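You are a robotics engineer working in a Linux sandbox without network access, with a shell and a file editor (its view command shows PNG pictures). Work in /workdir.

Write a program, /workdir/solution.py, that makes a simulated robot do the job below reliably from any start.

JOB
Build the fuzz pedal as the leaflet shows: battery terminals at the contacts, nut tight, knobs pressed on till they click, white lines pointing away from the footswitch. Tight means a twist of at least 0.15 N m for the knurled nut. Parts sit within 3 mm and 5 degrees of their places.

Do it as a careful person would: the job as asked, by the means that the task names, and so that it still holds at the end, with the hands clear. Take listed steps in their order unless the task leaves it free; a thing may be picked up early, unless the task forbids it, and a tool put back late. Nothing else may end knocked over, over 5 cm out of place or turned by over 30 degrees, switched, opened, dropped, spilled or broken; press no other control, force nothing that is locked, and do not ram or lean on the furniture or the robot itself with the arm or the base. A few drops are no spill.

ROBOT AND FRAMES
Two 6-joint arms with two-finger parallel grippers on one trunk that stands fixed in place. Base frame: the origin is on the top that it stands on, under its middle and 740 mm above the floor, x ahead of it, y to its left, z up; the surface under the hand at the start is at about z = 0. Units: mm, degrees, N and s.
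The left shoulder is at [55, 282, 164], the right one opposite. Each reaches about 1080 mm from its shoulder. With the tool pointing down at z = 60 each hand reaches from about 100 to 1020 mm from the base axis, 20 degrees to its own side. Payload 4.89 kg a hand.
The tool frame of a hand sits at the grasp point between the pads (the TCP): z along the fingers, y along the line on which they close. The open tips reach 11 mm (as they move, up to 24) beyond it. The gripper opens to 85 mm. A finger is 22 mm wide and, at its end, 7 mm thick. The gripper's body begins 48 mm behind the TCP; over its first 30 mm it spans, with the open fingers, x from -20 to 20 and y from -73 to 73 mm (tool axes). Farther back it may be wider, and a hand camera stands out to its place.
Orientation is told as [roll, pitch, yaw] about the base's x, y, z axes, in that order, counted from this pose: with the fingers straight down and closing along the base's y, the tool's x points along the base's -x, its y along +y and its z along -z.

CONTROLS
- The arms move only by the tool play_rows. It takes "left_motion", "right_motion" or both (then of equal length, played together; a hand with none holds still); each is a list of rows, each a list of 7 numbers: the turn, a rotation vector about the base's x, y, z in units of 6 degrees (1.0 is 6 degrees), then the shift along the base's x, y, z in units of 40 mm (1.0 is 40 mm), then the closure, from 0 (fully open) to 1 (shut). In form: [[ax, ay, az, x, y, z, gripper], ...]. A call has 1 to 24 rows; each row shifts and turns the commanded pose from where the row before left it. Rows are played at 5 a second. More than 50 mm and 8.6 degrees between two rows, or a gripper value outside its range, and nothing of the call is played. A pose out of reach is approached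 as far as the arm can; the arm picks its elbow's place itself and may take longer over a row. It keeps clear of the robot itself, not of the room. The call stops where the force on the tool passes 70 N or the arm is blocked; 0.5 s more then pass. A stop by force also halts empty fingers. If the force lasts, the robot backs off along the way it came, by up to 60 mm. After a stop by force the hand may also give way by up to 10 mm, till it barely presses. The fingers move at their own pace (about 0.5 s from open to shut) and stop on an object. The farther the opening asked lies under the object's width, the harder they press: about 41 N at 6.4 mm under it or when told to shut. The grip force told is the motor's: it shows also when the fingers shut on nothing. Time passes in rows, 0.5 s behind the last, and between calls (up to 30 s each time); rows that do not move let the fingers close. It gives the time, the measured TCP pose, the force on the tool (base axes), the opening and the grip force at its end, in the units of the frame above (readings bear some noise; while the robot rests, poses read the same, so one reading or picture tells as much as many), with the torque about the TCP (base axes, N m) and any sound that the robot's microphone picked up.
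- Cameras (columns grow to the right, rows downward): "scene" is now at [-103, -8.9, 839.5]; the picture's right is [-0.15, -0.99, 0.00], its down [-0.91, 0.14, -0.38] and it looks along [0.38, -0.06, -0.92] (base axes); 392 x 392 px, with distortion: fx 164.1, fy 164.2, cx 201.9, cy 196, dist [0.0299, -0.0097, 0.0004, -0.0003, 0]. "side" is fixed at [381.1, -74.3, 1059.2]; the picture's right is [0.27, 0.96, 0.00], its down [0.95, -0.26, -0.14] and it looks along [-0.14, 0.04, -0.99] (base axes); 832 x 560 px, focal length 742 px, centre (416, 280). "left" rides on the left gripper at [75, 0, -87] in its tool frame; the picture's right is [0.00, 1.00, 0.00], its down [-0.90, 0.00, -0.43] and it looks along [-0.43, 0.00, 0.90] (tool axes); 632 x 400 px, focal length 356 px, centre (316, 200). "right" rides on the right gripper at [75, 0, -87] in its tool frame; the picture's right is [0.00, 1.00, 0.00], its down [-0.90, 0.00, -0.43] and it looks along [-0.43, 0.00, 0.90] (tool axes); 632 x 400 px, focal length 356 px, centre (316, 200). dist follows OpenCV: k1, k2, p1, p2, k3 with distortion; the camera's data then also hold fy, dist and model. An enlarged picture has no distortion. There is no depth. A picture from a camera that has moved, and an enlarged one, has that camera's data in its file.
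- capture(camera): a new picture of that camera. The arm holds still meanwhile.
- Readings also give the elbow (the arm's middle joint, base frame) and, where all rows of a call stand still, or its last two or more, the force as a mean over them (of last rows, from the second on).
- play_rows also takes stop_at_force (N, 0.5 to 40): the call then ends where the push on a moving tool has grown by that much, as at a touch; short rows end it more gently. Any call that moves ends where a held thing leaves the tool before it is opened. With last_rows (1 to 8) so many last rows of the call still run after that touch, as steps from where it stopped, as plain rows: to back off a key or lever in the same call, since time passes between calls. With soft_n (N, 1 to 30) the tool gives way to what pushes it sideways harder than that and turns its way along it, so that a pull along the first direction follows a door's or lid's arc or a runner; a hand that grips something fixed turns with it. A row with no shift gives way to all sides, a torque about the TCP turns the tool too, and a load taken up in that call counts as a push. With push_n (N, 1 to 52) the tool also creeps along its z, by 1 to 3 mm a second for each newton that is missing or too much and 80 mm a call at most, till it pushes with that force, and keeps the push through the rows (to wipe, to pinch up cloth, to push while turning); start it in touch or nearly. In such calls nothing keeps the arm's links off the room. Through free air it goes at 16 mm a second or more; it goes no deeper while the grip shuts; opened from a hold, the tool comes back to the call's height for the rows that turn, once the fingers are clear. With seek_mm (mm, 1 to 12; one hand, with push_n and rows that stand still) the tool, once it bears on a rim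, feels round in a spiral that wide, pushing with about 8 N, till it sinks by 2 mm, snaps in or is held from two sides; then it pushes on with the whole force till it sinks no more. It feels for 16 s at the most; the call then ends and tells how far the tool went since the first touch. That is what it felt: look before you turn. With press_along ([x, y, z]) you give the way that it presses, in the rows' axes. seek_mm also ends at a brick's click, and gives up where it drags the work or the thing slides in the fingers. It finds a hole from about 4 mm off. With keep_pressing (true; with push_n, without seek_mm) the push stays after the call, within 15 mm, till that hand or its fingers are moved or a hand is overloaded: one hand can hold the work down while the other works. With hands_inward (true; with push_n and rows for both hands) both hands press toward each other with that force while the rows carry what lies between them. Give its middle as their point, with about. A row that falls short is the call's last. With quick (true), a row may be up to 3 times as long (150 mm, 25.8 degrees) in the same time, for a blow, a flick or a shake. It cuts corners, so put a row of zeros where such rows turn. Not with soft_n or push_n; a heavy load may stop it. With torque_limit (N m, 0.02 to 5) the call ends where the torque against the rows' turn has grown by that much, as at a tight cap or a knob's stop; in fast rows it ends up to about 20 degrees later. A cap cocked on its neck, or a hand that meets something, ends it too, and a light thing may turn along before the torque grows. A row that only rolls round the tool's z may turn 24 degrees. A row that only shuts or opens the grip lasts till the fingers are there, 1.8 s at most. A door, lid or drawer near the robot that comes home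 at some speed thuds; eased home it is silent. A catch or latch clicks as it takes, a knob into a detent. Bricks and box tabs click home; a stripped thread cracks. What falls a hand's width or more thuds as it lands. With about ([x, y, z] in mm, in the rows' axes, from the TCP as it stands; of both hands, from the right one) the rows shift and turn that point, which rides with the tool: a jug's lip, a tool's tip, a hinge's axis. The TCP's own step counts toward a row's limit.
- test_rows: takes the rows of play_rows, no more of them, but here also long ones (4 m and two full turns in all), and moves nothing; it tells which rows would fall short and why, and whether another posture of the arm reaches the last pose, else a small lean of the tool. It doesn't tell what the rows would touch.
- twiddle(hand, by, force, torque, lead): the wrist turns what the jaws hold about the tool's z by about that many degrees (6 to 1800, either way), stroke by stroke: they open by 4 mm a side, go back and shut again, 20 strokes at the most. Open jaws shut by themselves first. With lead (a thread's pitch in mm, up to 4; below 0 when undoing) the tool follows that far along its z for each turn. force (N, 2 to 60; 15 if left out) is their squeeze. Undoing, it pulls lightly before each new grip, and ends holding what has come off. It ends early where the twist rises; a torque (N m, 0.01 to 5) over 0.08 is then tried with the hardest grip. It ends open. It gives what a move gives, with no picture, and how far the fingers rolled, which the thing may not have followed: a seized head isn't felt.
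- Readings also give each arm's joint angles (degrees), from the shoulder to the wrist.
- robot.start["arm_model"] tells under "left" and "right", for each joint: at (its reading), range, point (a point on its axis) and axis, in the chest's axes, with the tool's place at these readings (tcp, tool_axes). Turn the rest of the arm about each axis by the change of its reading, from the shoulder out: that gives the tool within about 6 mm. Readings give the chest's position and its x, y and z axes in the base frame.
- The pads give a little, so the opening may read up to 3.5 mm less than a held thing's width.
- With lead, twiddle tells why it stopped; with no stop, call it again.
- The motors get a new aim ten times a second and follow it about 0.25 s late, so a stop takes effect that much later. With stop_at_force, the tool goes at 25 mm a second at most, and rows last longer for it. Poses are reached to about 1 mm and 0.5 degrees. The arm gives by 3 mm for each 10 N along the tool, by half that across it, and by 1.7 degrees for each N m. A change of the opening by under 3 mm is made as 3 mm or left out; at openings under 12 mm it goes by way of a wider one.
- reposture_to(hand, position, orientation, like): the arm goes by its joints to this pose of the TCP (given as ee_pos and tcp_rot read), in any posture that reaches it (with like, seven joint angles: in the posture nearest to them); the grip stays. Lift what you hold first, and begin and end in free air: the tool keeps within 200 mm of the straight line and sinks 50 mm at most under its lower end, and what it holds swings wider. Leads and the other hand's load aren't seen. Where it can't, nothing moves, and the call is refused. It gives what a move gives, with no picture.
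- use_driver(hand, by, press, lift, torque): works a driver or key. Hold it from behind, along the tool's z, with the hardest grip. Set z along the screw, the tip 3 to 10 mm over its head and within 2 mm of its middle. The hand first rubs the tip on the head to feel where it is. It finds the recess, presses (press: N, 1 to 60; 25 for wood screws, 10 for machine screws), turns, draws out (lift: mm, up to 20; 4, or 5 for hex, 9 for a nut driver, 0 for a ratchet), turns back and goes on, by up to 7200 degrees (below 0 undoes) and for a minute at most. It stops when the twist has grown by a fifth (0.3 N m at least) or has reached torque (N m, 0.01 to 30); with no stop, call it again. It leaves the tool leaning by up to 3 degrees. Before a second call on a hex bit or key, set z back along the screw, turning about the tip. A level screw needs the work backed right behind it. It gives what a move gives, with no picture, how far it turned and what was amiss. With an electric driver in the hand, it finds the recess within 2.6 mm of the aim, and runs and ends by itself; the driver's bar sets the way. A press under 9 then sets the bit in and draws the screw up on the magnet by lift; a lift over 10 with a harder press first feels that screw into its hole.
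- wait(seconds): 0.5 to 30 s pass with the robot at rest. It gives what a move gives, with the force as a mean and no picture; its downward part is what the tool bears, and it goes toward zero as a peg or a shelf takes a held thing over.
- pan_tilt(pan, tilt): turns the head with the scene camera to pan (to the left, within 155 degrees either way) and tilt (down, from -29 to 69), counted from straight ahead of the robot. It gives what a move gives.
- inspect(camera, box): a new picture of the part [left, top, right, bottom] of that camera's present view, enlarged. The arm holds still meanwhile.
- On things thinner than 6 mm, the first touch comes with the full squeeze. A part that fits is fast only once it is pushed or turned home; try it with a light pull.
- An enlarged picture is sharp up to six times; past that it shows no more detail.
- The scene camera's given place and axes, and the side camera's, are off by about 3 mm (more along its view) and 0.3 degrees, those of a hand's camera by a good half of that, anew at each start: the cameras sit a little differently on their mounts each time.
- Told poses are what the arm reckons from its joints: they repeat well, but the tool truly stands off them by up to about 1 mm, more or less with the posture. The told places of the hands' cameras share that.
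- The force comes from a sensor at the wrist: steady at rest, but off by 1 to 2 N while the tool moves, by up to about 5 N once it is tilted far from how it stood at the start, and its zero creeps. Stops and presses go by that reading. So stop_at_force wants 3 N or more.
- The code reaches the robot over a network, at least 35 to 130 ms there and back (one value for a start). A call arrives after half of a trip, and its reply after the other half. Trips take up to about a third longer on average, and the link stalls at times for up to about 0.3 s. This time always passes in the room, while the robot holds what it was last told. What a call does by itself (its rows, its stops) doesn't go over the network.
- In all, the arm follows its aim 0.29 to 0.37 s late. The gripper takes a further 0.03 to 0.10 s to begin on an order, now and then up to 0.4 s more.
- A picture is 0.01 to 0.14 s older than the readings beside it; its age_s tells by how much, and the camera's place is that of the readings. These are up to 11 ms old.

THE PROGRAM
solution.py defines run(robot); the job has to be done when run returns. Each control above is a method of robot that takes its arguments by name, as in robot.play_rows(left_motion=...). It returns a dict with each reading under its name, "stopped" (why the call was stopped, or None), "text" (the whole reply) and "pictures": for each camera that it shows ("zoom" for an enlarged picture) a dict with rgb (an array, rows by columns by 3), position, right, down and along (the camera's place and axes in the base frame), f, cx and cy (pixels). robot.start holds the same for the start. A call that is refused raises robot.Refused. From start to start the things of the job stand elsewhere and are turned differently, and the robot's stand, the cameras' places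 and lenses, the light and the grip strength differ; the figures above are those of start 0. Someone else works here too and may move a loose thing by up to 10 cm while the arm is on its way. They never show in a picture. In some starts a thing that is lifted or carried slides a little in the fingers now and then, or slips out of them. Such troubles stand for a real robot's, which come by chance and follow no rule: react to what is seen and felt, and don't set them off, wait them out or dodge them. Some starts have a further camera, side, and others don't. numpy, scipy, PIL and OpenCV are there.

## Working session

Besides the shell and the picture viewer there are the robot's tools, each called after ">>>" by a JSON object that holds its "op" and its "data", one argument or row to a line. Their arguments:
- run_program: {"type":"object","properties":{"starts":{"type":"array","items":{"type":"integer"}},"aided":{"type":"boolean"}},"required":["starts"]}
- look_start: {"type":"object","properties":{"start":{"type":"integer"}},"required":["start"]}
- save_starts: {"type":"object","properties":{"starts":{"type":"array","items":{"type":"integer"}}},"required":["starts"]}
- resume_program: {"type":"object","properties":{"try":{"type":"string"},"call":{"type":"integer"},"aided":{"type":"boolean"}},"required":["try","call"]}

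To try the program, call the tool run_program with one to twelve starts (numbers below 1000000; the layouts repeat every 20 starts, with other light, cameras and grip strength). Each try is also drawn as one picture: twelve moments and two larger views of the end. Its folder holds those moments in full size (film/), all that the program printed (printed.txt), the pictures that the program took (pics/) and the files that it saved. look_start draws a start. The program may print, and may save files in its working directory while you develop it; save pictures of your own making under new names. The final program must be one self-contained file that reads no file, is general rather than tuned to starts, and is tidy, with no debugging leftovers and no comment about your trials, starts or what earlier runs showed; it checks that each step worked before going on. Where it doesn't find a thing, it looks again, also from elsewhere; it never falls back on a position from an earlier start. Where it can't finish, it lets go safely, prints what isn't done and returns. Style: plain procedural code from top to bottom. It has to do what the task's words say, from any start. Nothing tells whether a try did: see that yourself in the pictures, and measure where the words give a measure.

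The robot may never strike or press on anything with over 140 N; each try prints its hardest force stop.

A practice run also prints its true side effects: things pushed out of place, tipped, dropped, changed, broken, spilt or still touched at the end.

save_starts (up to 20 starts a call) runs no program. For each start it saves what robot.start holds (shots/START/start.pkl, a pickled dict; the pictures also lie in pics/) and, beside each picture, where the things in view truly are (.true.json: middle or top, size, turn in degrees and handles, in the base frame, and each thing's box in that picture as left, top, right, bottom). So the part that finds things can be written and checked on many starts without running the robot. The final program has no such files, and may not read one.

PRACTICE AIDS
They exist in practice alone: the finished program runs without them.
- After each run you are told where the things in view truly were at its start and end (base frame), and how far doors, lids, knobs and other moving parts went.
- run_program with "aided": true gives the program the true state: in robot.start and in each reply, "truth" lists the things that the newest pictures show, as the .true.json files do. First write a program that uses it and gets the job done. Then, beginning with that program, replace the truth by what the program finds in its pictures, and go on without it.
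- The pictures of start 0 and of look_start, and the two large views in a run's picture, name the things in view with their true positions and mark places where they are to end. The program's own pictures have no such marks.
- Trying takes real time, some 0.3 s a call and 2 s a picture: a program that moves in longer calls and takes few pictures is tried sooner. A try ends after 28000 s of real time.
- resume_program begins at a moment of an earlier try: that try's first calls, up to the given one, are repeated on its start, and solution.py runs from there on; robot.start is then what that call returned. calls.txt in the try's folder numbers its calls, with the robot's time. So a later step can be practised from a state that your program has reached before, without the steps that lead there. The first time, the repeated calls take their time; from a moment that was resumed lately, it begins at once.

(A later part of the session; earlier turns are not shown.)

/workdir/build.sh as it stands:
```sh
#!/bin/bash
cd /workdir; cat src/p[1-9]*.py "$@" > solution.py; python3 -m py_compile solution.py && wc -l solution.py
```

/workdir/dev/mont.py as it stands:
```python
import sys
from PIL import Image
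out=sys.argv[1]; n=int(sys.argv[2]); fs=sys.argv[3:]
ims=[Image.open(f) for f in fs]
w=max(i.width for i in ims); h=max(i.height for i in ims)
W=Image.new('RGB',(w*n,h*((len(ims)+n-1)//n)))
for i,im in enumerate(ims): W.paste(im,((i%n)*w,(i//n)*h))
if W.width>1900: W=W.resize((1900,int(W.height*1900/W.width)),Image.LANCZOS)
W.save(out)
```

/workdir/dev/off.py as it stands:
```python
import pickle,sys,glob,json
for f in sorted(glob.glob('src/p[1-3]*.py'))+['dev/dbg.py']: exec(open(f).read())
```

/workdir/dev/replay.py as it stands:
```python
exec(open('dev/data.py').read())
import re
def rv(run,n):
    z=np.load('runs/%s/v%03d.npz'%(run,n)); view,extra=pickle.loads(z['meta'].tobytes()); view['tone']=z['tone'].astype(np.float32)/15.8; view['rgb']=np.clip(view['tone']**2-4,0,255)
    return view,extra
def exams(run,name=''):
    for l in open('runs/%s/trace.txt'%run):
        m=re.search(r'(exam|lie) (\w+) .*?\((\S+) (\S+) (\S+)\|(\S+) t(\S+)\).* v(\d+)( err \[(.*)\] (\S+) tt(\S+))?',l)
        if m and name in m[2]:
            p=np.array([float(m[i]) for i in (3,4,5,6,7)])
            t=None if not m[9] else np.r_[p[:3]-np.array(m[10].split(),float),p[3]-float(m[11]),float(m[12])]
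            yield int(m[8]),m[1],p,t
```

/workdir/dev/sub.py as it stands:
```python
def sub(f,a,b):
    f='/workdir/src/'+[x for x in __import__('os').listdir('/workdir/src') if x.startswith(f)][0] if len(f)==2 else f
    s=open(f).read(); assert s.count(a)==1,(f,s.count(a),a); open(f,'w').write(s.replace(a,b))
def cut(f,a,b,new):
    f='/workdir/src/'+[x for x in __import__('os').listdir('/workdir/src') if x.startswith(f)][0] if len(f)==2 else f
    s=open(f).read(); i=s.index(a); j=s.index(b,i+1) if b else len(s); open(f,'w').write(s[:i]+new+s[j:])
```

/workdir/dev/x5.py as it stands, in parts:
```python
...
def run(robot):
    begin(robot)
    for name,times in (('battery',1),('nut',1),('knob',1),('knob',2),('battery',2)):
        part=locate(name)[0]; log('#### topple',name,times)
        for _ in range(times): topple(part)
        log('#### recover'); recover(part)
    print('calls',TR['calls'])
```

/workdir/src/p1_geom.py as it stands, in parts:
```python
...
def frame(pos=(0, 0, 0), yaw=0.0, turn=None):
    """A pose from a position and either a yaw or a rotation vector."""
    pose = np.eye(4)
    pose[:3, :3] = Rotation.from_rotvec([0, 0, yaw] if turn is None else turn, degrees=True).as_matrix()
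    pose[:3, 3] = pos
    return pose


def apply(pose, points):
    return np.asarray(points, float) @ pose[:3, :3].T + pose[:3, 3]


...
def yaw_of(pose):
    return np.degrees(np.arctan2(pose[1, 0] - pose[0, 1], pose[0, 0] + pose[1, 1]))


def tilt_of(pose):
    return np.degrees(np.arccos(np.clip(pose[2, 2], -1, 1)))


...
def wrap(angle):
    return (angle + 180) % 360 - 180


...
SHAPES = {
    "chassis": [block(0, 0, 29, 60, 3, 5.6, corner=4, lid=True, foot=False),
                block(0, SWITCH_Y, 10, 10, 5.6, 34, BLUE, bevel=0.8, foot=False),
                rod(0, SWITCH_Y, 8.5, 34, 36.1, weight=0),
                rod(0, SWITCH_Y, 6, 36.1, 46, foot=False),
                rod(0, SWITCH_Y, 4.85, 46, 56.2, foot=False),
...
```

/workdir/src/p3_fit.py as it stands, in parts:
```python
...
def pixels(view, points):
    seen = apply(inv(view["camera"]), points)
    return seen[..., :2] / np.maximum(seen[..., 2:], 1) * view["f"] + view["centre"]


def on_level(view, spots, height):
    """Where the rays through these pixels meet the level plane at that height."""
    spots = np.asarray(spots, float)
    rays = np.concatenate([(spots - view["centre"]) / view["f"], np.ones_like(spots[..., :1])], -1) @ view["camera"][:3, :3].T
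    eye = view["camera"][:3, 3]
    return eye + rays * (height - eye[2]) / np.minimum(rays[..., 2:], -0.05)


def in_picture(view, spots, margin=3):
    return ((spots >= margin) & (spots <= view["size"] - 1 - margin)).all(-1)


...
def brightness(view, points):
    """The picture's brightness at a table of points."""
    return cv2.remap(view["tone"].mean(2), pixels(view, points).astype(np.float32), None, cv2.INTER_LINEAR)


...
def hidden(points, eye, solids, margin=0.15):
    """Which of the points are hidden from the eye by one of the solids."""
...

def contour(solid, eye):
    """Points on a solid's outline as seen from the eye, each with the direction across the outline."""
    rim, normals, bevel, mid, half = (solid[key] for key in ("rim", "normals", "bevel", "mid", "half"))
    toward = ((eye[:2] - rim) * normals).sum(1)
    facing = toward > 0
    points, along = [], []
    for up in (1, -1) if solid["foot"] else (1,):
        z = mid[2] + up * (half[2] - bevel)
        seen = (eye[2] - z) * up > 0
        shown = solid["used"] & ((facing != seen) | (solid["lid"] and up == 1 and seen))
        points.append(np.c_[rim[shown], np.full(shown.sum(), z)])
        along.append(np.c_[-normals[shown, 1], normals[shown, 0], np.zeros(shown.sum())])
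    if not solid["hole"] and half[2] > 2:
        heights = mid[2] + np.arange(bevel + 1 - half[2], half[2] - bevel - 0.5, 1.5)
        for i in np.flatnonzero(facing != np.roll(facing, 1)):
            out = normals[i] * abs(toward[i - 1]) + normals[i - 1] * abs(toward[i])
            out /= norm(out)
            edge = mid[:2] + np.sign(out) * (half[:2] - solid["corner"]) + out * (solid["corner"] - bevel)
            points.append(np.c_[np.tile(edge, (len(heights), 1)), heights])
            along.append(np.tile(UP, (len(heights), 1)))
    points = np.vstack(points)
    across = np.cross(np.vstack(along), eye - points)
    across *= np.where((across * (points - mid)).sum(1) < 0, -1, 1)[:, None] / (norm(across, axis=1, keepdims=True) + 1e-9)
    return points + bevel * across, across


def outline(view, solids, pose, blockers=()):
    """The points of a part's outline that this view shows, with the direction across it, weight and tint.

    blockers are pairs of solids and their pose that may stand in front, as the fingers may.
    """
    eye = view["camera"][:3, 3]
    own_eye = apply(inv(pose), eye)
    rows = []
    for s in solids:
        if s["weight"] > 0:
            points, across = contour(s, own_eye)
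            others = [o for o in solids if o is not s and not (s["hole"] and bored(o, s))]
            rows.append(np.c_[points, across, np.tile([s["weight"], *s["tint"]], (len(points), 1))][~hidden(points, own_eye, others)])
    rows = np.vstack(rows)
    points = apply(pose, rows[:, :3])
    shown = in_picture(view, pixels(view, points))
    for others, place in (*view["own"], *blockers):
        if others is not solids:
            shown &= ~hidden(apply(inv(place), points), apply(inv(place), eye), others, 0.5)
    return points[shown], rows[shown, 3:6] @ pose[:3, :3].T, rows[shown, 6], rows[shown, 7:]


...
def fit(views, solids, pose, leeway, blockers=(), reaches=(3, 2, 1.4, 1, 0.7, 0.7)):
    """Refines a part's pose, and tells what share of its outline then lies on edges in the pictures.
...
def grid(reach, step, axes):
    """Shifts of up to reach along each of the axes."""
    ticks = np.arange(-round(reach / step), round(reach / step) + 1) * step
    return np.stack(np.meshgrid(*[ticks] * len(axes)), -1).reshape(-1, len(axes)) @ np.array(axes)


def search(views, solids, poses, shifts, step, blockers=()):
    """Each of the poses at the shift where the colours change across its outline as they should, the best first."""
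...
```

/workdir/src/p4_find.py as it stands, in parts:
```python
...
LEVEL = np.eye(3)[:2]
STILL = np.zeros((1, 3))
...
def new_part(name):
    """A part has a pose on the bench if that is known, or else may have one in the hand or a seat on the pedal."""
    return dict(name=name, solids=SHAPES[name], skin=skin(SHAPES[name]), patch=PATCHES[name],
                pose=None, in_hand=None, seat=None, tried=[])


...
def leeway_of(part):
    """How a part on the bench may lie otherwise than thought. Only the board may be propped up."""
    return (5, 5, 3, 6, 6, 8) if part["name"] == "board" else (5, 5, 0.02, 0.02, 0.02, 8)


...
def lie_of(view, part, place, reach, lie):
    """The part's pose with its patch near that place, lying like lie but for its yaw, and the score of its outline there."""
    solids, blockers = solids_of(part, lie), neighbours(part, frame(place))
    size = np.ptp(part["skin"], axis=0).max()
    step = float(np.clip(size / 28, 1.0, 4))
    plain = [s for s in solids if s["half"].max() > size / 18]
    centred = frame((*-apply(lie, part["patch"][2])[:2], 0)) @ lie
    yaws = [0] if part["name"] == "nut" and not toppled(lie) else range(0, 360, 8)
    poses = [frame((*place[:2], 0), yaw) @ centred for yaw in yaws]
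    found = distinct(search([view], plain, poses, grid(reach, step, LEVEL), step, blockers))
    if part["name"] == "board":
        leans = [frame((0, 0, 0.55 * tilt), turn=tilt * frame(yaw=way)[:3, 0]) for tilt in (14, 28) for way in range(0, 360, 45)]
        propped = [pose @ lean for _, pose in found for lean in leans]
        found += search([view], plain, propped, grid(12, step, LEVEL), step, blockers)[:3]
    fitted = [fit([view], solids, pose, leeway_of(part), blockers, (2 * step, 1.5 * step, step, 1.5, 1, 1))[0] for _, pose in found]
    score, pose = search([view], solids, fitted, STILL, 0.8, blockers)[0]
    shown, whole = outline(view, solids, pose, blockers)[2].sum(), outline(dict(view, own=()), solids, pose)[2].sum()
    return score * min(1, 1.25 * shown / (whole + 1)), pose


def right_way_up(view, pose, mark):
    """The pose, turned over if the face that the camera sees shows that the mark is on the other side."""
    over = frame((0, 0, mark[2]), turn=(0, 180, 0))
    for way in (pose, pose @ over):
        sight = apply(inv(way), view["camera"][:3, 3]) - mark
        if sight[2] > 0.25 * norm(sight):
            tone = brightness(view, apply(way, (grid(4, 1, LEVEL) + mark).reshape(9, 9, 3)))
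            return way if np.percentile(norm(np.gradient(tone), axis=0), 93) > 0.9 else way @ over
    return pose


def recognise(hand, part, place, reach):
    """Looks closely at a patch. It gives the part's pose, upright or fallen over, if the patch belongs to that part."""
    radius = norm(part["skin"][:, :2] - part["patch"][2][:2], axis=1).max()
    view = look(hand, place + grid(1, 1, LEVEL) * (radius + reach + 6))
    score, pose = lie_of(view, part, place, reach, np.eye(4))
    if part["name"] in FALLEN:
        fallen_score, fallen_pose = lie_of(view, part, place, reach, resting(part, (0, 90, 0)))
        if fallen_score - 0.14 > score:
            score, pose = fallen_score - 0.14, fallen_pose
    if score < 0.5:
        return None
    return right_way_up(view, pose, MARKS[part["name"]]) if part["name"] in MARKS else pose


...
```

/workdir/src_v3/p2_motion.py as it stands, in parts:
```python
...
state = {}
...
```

View /tmp/m1.png

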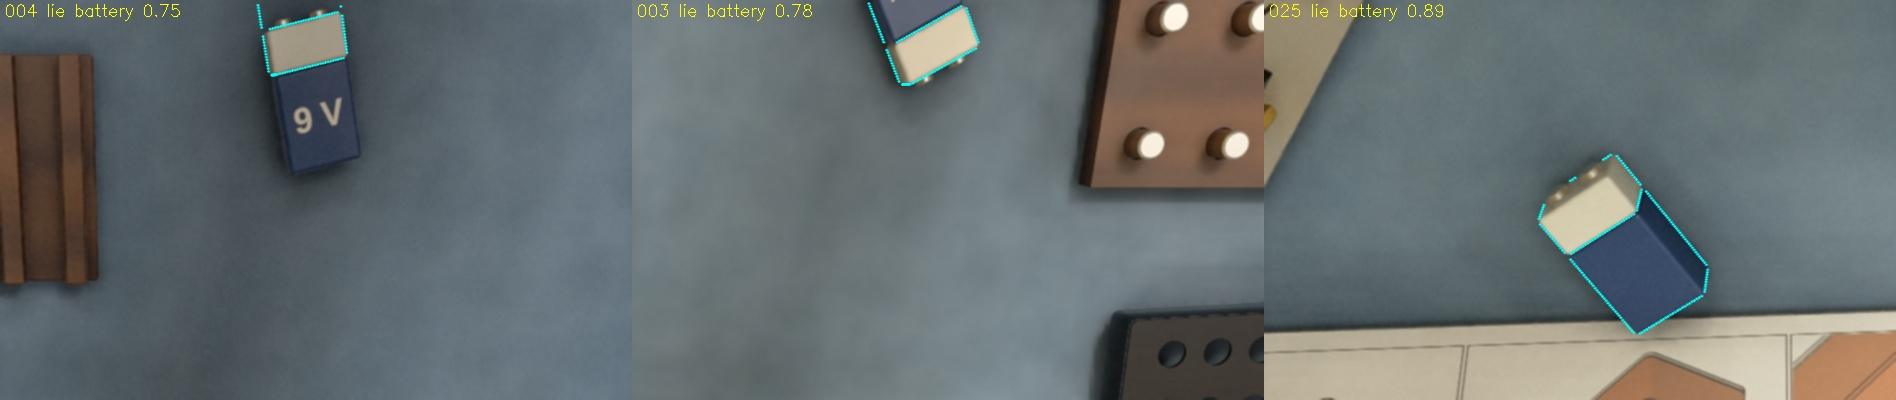

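```bash
cd /workdir && cat > /tmp/e1.py <<'EOF'
exec(open('/workdir/dev/sub.py').read())
cut('p4','''    fitted = [fit([view], solids, pose, leeway_of(part), blockers, (2 * step''','def right_way_up','''    fitted = [fit([view], solids, pose, leeway_of(part), blockers, (2 * step, 1.5 * step, step, 1.5, 1, 1))[0] for _, pose in found]
    unhindered = dict(view, own=(), centre=view["centre"] + 5000, size=view["size"] + 10000)
    found = []
    for score, pose in search([view], solids, fitted, STILL, 0.8, blockers):
        shown, whole = outline(view, solids, pose, blockers)[2].sum(), outline(unhindered, solids, pose)[2].sum()
        found.append((score * min(1, 1.25 * shown / (whole + 1)), pose))
    return max(found, key=lambda scored: scored[0])


''')
cut('p4','def right_way_up','def recognise','''def right_way_up(view, pose, mark):
    """The pose, turned over if the face that the camera sees shows that the mark is on the other side.

    It gives None if that face is out of the picture or behind the fingers.
    """
    over, eye = frame((0, 0, mark[2]), turn=(0, 180, 0)), view["camera"][:3, 3]
    for way in (pose, pose @ over):
        sight = apply(inv(way), eye) - mark
        if sight[2] > 0.25 * norm(sight):
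            points = apply(way, grid(4, 1, LEVEL) + mark)
            if not in_sight(view, points, view["own"]).all():
                return None
            tone = brightness(view, points.reshape(9, 9, 3))
            return way if np.percentile(norm(np.gradient(tone), axis=0), 93) > 0.9 else way @ over
    return pose


''')
sub('p3','''def contour(solid, eye):''','''def in_sight(view, points, blockers):
    """Which of the points lie in the picture, and behind none of these pairs of solids and their pose."""
    shown = in_picture(view, pixels(view, points))
    for solids, pose in blockers:
        shown &= ~hidden(apply(inv(pose), points), apply(inv(pose), view["camera"][:3, 3]), solids, 0.5)
    return shown


def contour(solid, eye):''')
sub('p3','''    shown = in_picture(view, pixels(view, points))
    for others, place in (*view["own"], *blockers):
        if others is not solids:
            shown &= ~hidden(apply(inv(place), points), apply(inv(place), eye), others, 0.5)
    return points[shown]''','''    shown = in_sight(view, points, [other for other in (*view["own"], *blockers) if other[0] is not solids])
    return points[shown]''')
sub('p3','''    eye = view["camera"][:3, 3]
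    own_eye = apply(inv(pose), eye)
    rows = []''','''    eye = apply(inv(pose), view["camera"][:3, 3])
    rows = []''')
sub('p3','contour(s, own_eye)','contour(s, eye)')
sub('p3','[~hidden(points, own_eye, others)]','[~hidden(points, eye, others)]')
EOF
python3 /tmp/e1.py && cat dev/data.py
```

```text
exec(open('dev/off.py').read())
import os,time
from PIL import Image
for f in sorted(glob.glob('src/p[4-9]*.py')): exec(open(f).read())
NOM=np.eye(4); NOM[:3,:3]=Rotation.from_matrix(np.c_[[0,1,0],[-0.902,0,-0.431],[-0.431,0,0.902]]).as_matrix(); NOM[:3,3]=75,0,-87
NAMES={'pedal chassis':'chassis','block battery':'battery','circuit board':'board','pedal shell':'shell','knurled nut':'nut','pointer knob':'knob'}
def retone(v):
    v['rgb']=v['rgb'].astype(np.float32); v['size']=np.array([632,400]); v['own']=[(finger_solids(85.2),v['tool'])]; v['tone']=cv2.GaussianBlur(np.sqrt(v['rgb']+4),(0,0),1.0); return v
def views_of(L):
    if L>=10: return [retone(pickle.load(open(f'runs/014_start{L+20}/sv{i}.pkl','rb'))) for i in range(4)]
    out=[]
    for f in sorted(glob.glob(f'runs/007_start{L+20}/pics/*_left.png'))[1:]:
        p=json.load(open(f[:-4]+'.json')); cam=np.eye(4); cam[:3,:3]=Rotation.from_matrix(np.c_[p['right'],p['down'],p['along']]).as_matrix(); cam[:3,3]=p['position']
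        out.append(retone(dict(tool=cam@inv(NOM),camera=cam,width=85.2,f=p['f'],rgb=np.array(Image.open(f).convert('RGB')),centre=np.array([p['cx'],p['cy']])-.5)))
    return out
def truth_of(L):
    out=[]
    for f in glob.glob(f'shots/{L}/pics/*.true.json'):
        for q in json.load(open(f))['things']:
            if isinstance(q,dict) and 'centre' in q and not any(o['name']==q['name'] and norm(np.subtract(o['centre'],q['centre']))<2 for o in out): out.append(q)
    return out
```

```bash
cd /workdir && cat > /tmp/t1.py <<'EOF'
exec(open('dev/replay.py').read())
from multiprocessing import Pool
def job(a):
    run,n,kind,p,t=a
    v,e=rv(run,n)
    _,part,place,reach,bench=e
    name=part['name']
    part=new_part(name); state['parts']=[dict(b) for b in bench]
    global look
    look=lambda h,a=None: v
    s,pose=lie_of(v,part,place,reach,np.eye(4))
    r=recognise('left',part,place,reach)
    old=float(re.search(r'lie \w+ (\S+) .* v%03d'%n,open('runs/%s/trace.txt'%run).read())[1])
    err=None
    if t is not None and r is not None: err=round(float(wrap(yaw_of(r)-t[3])),1)
    return run[4:],n,name,old,round(s,2),None if r is None else (round(tilt_of(r)),err)
jobs=[(os.path.basename(d),*x) for d in sorted(glob.glob('runs/031*')) for x in exams(os.path.basename(d)) if x[1]=='lie']
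print(len(jobs))
with Pool(2) as P:
    R=P.map(job,jobs)
for r in R:
    if abs(r[3]-r[4])>0.04 or (r[3]>0.5)!=(r[5] is not None) or (r[5] and r[5][0]>50) or (r[5] and r[5][1] is not None and r[2]!='nut' and abs(r[5][1])>12): print(r)
for name in SHAPES:
    print(name,'acc',sorted(r[4] for r in R if r[2]==name and r[5])[:6],'rej',sorted(r[4] for r in R if r[2]==name and not r[5])[-6:])
EOF
time OMP_NUM_THREADS=1 python3 /tmp/t1.py
```

```text
207
('start52', 25, 'battery', 0.89, np.float64(0.89), (180, -123.0))
('start56', 3, 'battery', 0.78, np.float64(0.52), None)
('start56', 10, 'knob', 0.31, np.float64(0.37), None)
('start57', 31, 'battery', 0.29, np.float64(0.29), (90, 94.5))
('start57', 38, 'battery', 0.33, np.float64(0.47), (90, 94.1))
('start57', 48, 'battery', 0.48, np.float64(0.48), (90, 94.0))
('start57', 51, 'battery', 0.31, np.float64(0.31), (90, 94.6))
('start57', 62, 'battery', 0.4, np.float64(0.4), (90, 94.1))
('start57', 66, 'battery', 0.33, np.float64(0.33), (90, 94.0))
('start59', 8, 'battery', 0.75, np.float64(0.75), None)
chassis acc [np.float64(0.8), np.float64(0.82), np.float64(0.83), np.float64(0.83), np.float64(0.84), np.float64(0.84)] rej [np.float64(0.1), np.float64(0.12)]
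battery acc [np.float64(0.29), np.float64(0.31), np.float64(0.33), np.float64(0.4), np.float64(0.47), np.float64(0.48)] rej [np.float64(0.21), np.float64(0.22), np.float64(0.26), np.float64(0.28), np.float64(0.52), np.float64(0.75)]
board acc [np.float64(0.51), np.float64(0.52), np.float64(0.59), np.float64(0.59), np.float64(0.61), np.float64(0.62)] rej [np.float64(0.45)]
shell acc [np.float64(0.92), np.float64(0.92), np.float64(0.93), np.float64(0.93), np.float64(0.93), np.float64(0.93)] rej []
nut acc [np.float64(0.93), np.float64(0.93), np.float64(0.93), np.float64(0.93), np.float64(0.93), np.float64(0.93)] rej [np.float64(0.25), np.float64(0.27)]
knob acc [np.float64(0.79), np.float64(0.79), np.float64(0.79), np.float64(0.79), np.float64(0.79), np.float64(0.81)] rej [np.float64(0.41), np.float64(0.42), np.float64(0.42), np.float64(0.45), np.float64(0.45), np.float64(0.48)]
real	1m1.198s
user	1m58.507s
sys	0m0.243s
```

```bash
cd /workdir && python3 dev/mont.py /tmp/m1.png 2 runs/031_start59/v008.jpg runs/031_start57/v031.jpg
```

```text
(no output)
```

View /tmp/m1.png

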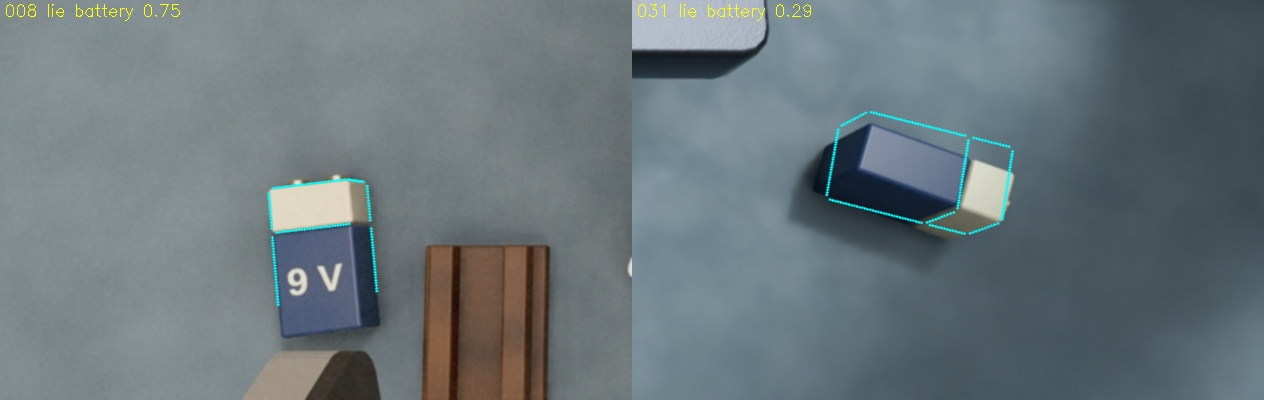

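```bash
cd /workdir && cat > /tmp/e1.py <<'EOF'
exec(open('/workdir/dev/sub.py').read())
sub('p4','''        if fallen_score - 0.14 > score:
            score, pose = fallen_score - 0.14, fallen_pose
''','''        if fallen_score > max(score + 0.14, 0.68):
            score, pose = fallen_score, fallen_pose
''')
EOF
python3 /tmp/e1.py; OMP_NUM_THREADS=1 python3 /tmp/t1.py | head -12
sed -i "s/(('battery',1),('nut',1),('knob',1),('knob',2),('battery',2))/(('nut',1),('knob',1),('knob',2))/" dev/x5.py; sed -i "s/if part\['pose'\] is None: survey(state\['hand'\])\n        if part\['pose'\] is None: print/XX/" dev/x5.py; ./build.sh dev/trace.py dev/x5.py
```

```text
207
('start52', 25, 'battery', 0.89, np.float64(0.89), (180, -123.0))
('start56', 3, 'battery', 0.78, np.float64(0.52), None)
('start56', 10, 'knob', 0.31, np.float64(0.37), None)
('start57', 31, 'battery', 0.29, np.float64(0.29), (90, 94.5))
('start57', 38, 'battery', 0.33, np.float64(0.47), (90, 94.1))
('start57', 48, 'battery', 0.48, np.float64(0.48), (90, 94.0))
('start57', 51, 'battery', 0.31, np.float64(0.31), (90, 94.6))
('start57', 62, 'battery', 0.4, np.float64(0.4), (90, 94.1))
('start59', 8, 'battery', 0.75, np.float64(0.75), None)
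chassis acc [np.float64(0.8), np.float64(0.82), np.float64(0.83), np.float64(0.83), np.float64(0.84), np.float64(0.84)] rej [np.float64(0.1), np.float64(0.12)]
battery acc [np.float64(0.29), np.float64(0.31), np.float64(0.4), np.float64(0.47), np.float64(0.48), np.float64(0.67)] rej [np.float64(0.22), np.float64(0.26), np.float64(0.28), np.float64(0.33), np.float64(0.52), np.float64(0.75)]
1555 solution.py
```

>>> {"op": "run_program", "data": {
  "starts": [41,45,50],
  "aided": true
}}

```text
start 41: the program ran to its end; ended at 442 s after 486 calls; force stops 0; side effects: none; picture: runs/034_start41/film.png
truly, at the start (base frame, mm): pedal chassis middle [217.0, -62.0, 29.0], turned -146.0 degrees; block battery middle [161.0, 146.0, 9.0], turned -68.0 degrees; circuit board middle [327.0, 163.0, 15.0], turned -133.0 degrees; pedal shell middle [415.0, -75.0, 16.0], turned -29.0 degrees; knurled nut middle [417.0, 37.0, 5.0], turned -118.0 degrees; pointer knob middle [196.0, -315.0, 8.0], turned -154.0 degrees; pointer knob middle [417.0, -223.0, 8.0], turned 58.0 degrees; pointer knob middle [234.0, -170.0, 8.0], turned 164.0 degrees; pedal leaflet middle [624.0, -132.0, 133.0], turned -89.0 degrees; pickup cover middle [378.0, 370.0, 10.0], turned -87.0 degrees; board rest middle [303.0, 45.0, 8.0], turned -90.0 degrees
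truly, at the end (base frame, mm): pedal chassis middle [217.0, -62.0, 29.0], turned -146.0 degrees; block battery middle [161.0, 146.0, 9.0], turned -68.0 degrees; circuit board middle [327.0, 163.0, 15.0], turned -133.0 degrees; pedal shell middle [415.0, -75.0, 16.0], turned -29.0 degrees; knurled nut middle [329.0, -30.0, 5.0], turned -31.0 degrees; pointer knob middle [196.0, -315.0, 8.0], turned -154.0 degrees; pointer knob middle [215.0, 69.0, 9.0], turned -34.0 degrees; pointer knob middle [388.0, 28.0, 9.0], turned 36.0 degrees; board rest middle [303.0, 45.0, 8.0], turned -90.0 degrees; pedal leaflet middle [624.0, -132.0, 133.0], turned -89.0 degrees; pickup cover middle [378.0, 370.0, 10.0], turned -87.0 degrees; pole holder middle [273.0, 370.0, 7.0], turned -90.0 degrees
recovered nut 1 (328.7 -30.3 -0.0|0.0 t0.0) err [-0.3 -0.3 -0.5] 31.0 tt180
recovered knob 0 (234.1 -169.2 -0.0|163.8 t0.0) err [0.1 0.8 0.2] -0.2 tt0
recovered knob 4 (386.8 28.3 0.0|-143.7 t0.0) err [-1.2  0.3 -0.7] -179.7 tt90
calls 486

start 45: the program ran to its end; ended at 342 s after 376 calls; force stops 0; side effects: none; picture: runs/034_start45/film.png
truly, at the start (base frame, mm): pedal chassis middle [181.0, 0.0, 29.0], turned 84.0 degrees; block battery middle [159.0, 211.0, 9.0], turned -139.0 degrees; circuit board middle [217.0, 97.0, 26.0], turned -27.0 degrees; pedal shell middle [329.0, -107.0, 16.0], turned -125.0 degrees; knurled nut middle [328.0, 152.0, 5.0], turned 150.0 degrees; pointer knob middle [153.0, -112.0, 8.0], turned 52.0 degrees; pointer knob middle [207.0, -311.0, 8.0], turned 178.0 degrees; pointer knob middle [309.0, -324.0, 8.0], turned -180.0 degrees; pedal leaflet middle [608.0, -36.0, 133.0], turned -88.0 degrees; board rest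 middle [231.0, 132.0, 8.0], turned -79.0 degrees; steel pole middle [293.0, 410.0, 17.0], turned -90.0 degrees; pickup cover middle [378.0, 470.0, 10.0], turned -87.0 degrees
truly, at the end (base frame, mm): pedal chassis middle [123.0, 11.0, 29.0], turned 87.0 degrees; block battery middle [159.0, 211.0, 9.0], turned -139.0 degrees; circuit board middle [217.0, 97.0, 26.0], turned -27.0 degrees; pedal shell middle [329.0, -107.0, 16.0], turned -125.0 degrees; knurled nut middle [300.0, 58.0, 5.0], turned 108.0 degrees; pointer knob middle [392.0, 90.0, 8.0], turned -156.0 degrees; pointer knob middle [207.0, -311.0, 8.0], turned 178.0 degrees; pointer knob middle [309.0, -324.0, 8.0], turned -180.0 degrees; board rest middle [231.0, 132.0, 8.0], turned -79.0 degrees; pedal leaflet middle [608.0, -36.0, 133.0], turned -88.0 degrees; steel pole middle [293.0, 410.0, 17.0], turned -90.0 degrees; steel pole middle [253.0, 410.0, 17.0], turned -90.0 degrees; steel pole middle [293.0, 440.0, 17.0], turned -90.0 degrees; steel pole middle [253.0, 440.0, 17.0], turned -90.0 degrees; pickup cover middle [378.0, 470.0, 10.0], turned -87.0 degrees; steel pole middle [293.0, 470.0, 17.0], turned -90.0 degrees
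recovered nut 1 (299.9 58.3 -0.0|-0.0 t0.0) err [-0.1  0.3 -0.5] -108.0 tt180
recovered knob 0 (388.5 12.5 -0.0|144.1 t0.0) err [-7.5  4.5 -0.8] 0.1 tt90
recovered knob 2 (392.2 89.5 -0.0|-156.3 t0.0) err [ 0.2 -0.5  0.2] -0.3 tt0
calls 376

start 50: the program ran to its end; ended at 390 s after 433 calls; force stops 0; side effects: none; picture: runs/034_start50/film.png
truly, at the start (base frame, mm): pedal chassis middle [232.0, -97.0, 29.0], turned -32.0 degrees; block battery middle [342.0, 112.0, 9.0], turned 143.0 degrees; circuit board middle [293.0, 143.0, 15.0], turned -166.0 degrees; pedal shell middle [69.0, -206.0, 16.0], turned 55.0 degrees; knurled nut middle [463.0, 78.0, 5.0], turned -19.0 degrees; pointer knob middle [382.0, -356.0, 8.0], turned -40.0 degrees; pointer knob middle [331.0, -293.0, 8.0], turned 50.0 degrees; pointer knob middle [379.0, -129.0, 8.0], turned 54.0 degrees; pedal leaflet middle [583.0, -195.0, 133.0], turned -91.0 degrees; pickup cover middle [378.0, 370.0, 10.0], turned -87.0 degrees; steel pole middle [293.0, 310.0, 17.0], turned -90.0 degrees; board rest middle [303.0, 45.0, 8.0], turned -90.0 degrees; steel pole middle [293.0, 340.0, 17.0], turned -90.0 degrees; steel pole middle [293.0, 370.0, 17.0], turned -90.0 degrees; steel pole middle [253.0, 310.0, 17.0], turned -90.0 degrees; pickup leaflet middle [626.0, 560.0, 133.0], turned -90.0 degrees
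truly, at the end (base frame, mm): pedal chassis middle [232.0, -97.0, 29.0], turned -32.0 degrees; block battery middle [342.0, 112.0, 9.0], turned 143.0 degrees; circuit board middle [293.0, 143.0, 15.0], turned -166.0 degrees; pedal shell middle [69.0, -206.0, 16.0], turned 55.0 degrees; knurled nut middle [211.0, 90.0, 5.0], turned 74.0 degrees; pointer knob middle [382.0, -356.0, 8.0], turned -40.0 degrees; pointer knob middle [331.0, -293.0, 8.0], turned 50.0 degrees; pointer knob middle [390.0, 0.0, 8.0], turned -174.0 degrees; board rest middle [303.0, 45.0, 8.0], turned -90.0 degrees; pedal leaflet middle [583.0, -195.0, 133.0], turned -91.0 degrees; steel pole middle [293.0, 310.0, 17.0], turned -90.0 degrees; steel pole middle [253.0, 310.0, 17.0], turned -90.0 degrees; steel pole middle [293.0, 340.0, 17.0], turned -90.0 degrees; steel pole middle [253.0, 340.0, 17.0], turned -90.0 degrees; pickup cover middle [378.0, 370.0, 10.0], turned -87.0 degrees; steel pole middle [293.0, 370.0, 17.0], turned -90.0 degrees
recovered nut 1 (210.7 90.1 -0.0|0.0 t0.0) err [-0.3  0.1 -0.5] -74.0 tt0
recovered knob 1 (358.2 -91.4 -0.0|58.0 t0.0) err [0.2 0.6 0.2] 0.0 tt0
recovered knob 3 (390.1 0.1 -0.0|-174.4 t0.0) err [0.1 0.1 0.2] -0.4 tt0
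calls 433
```

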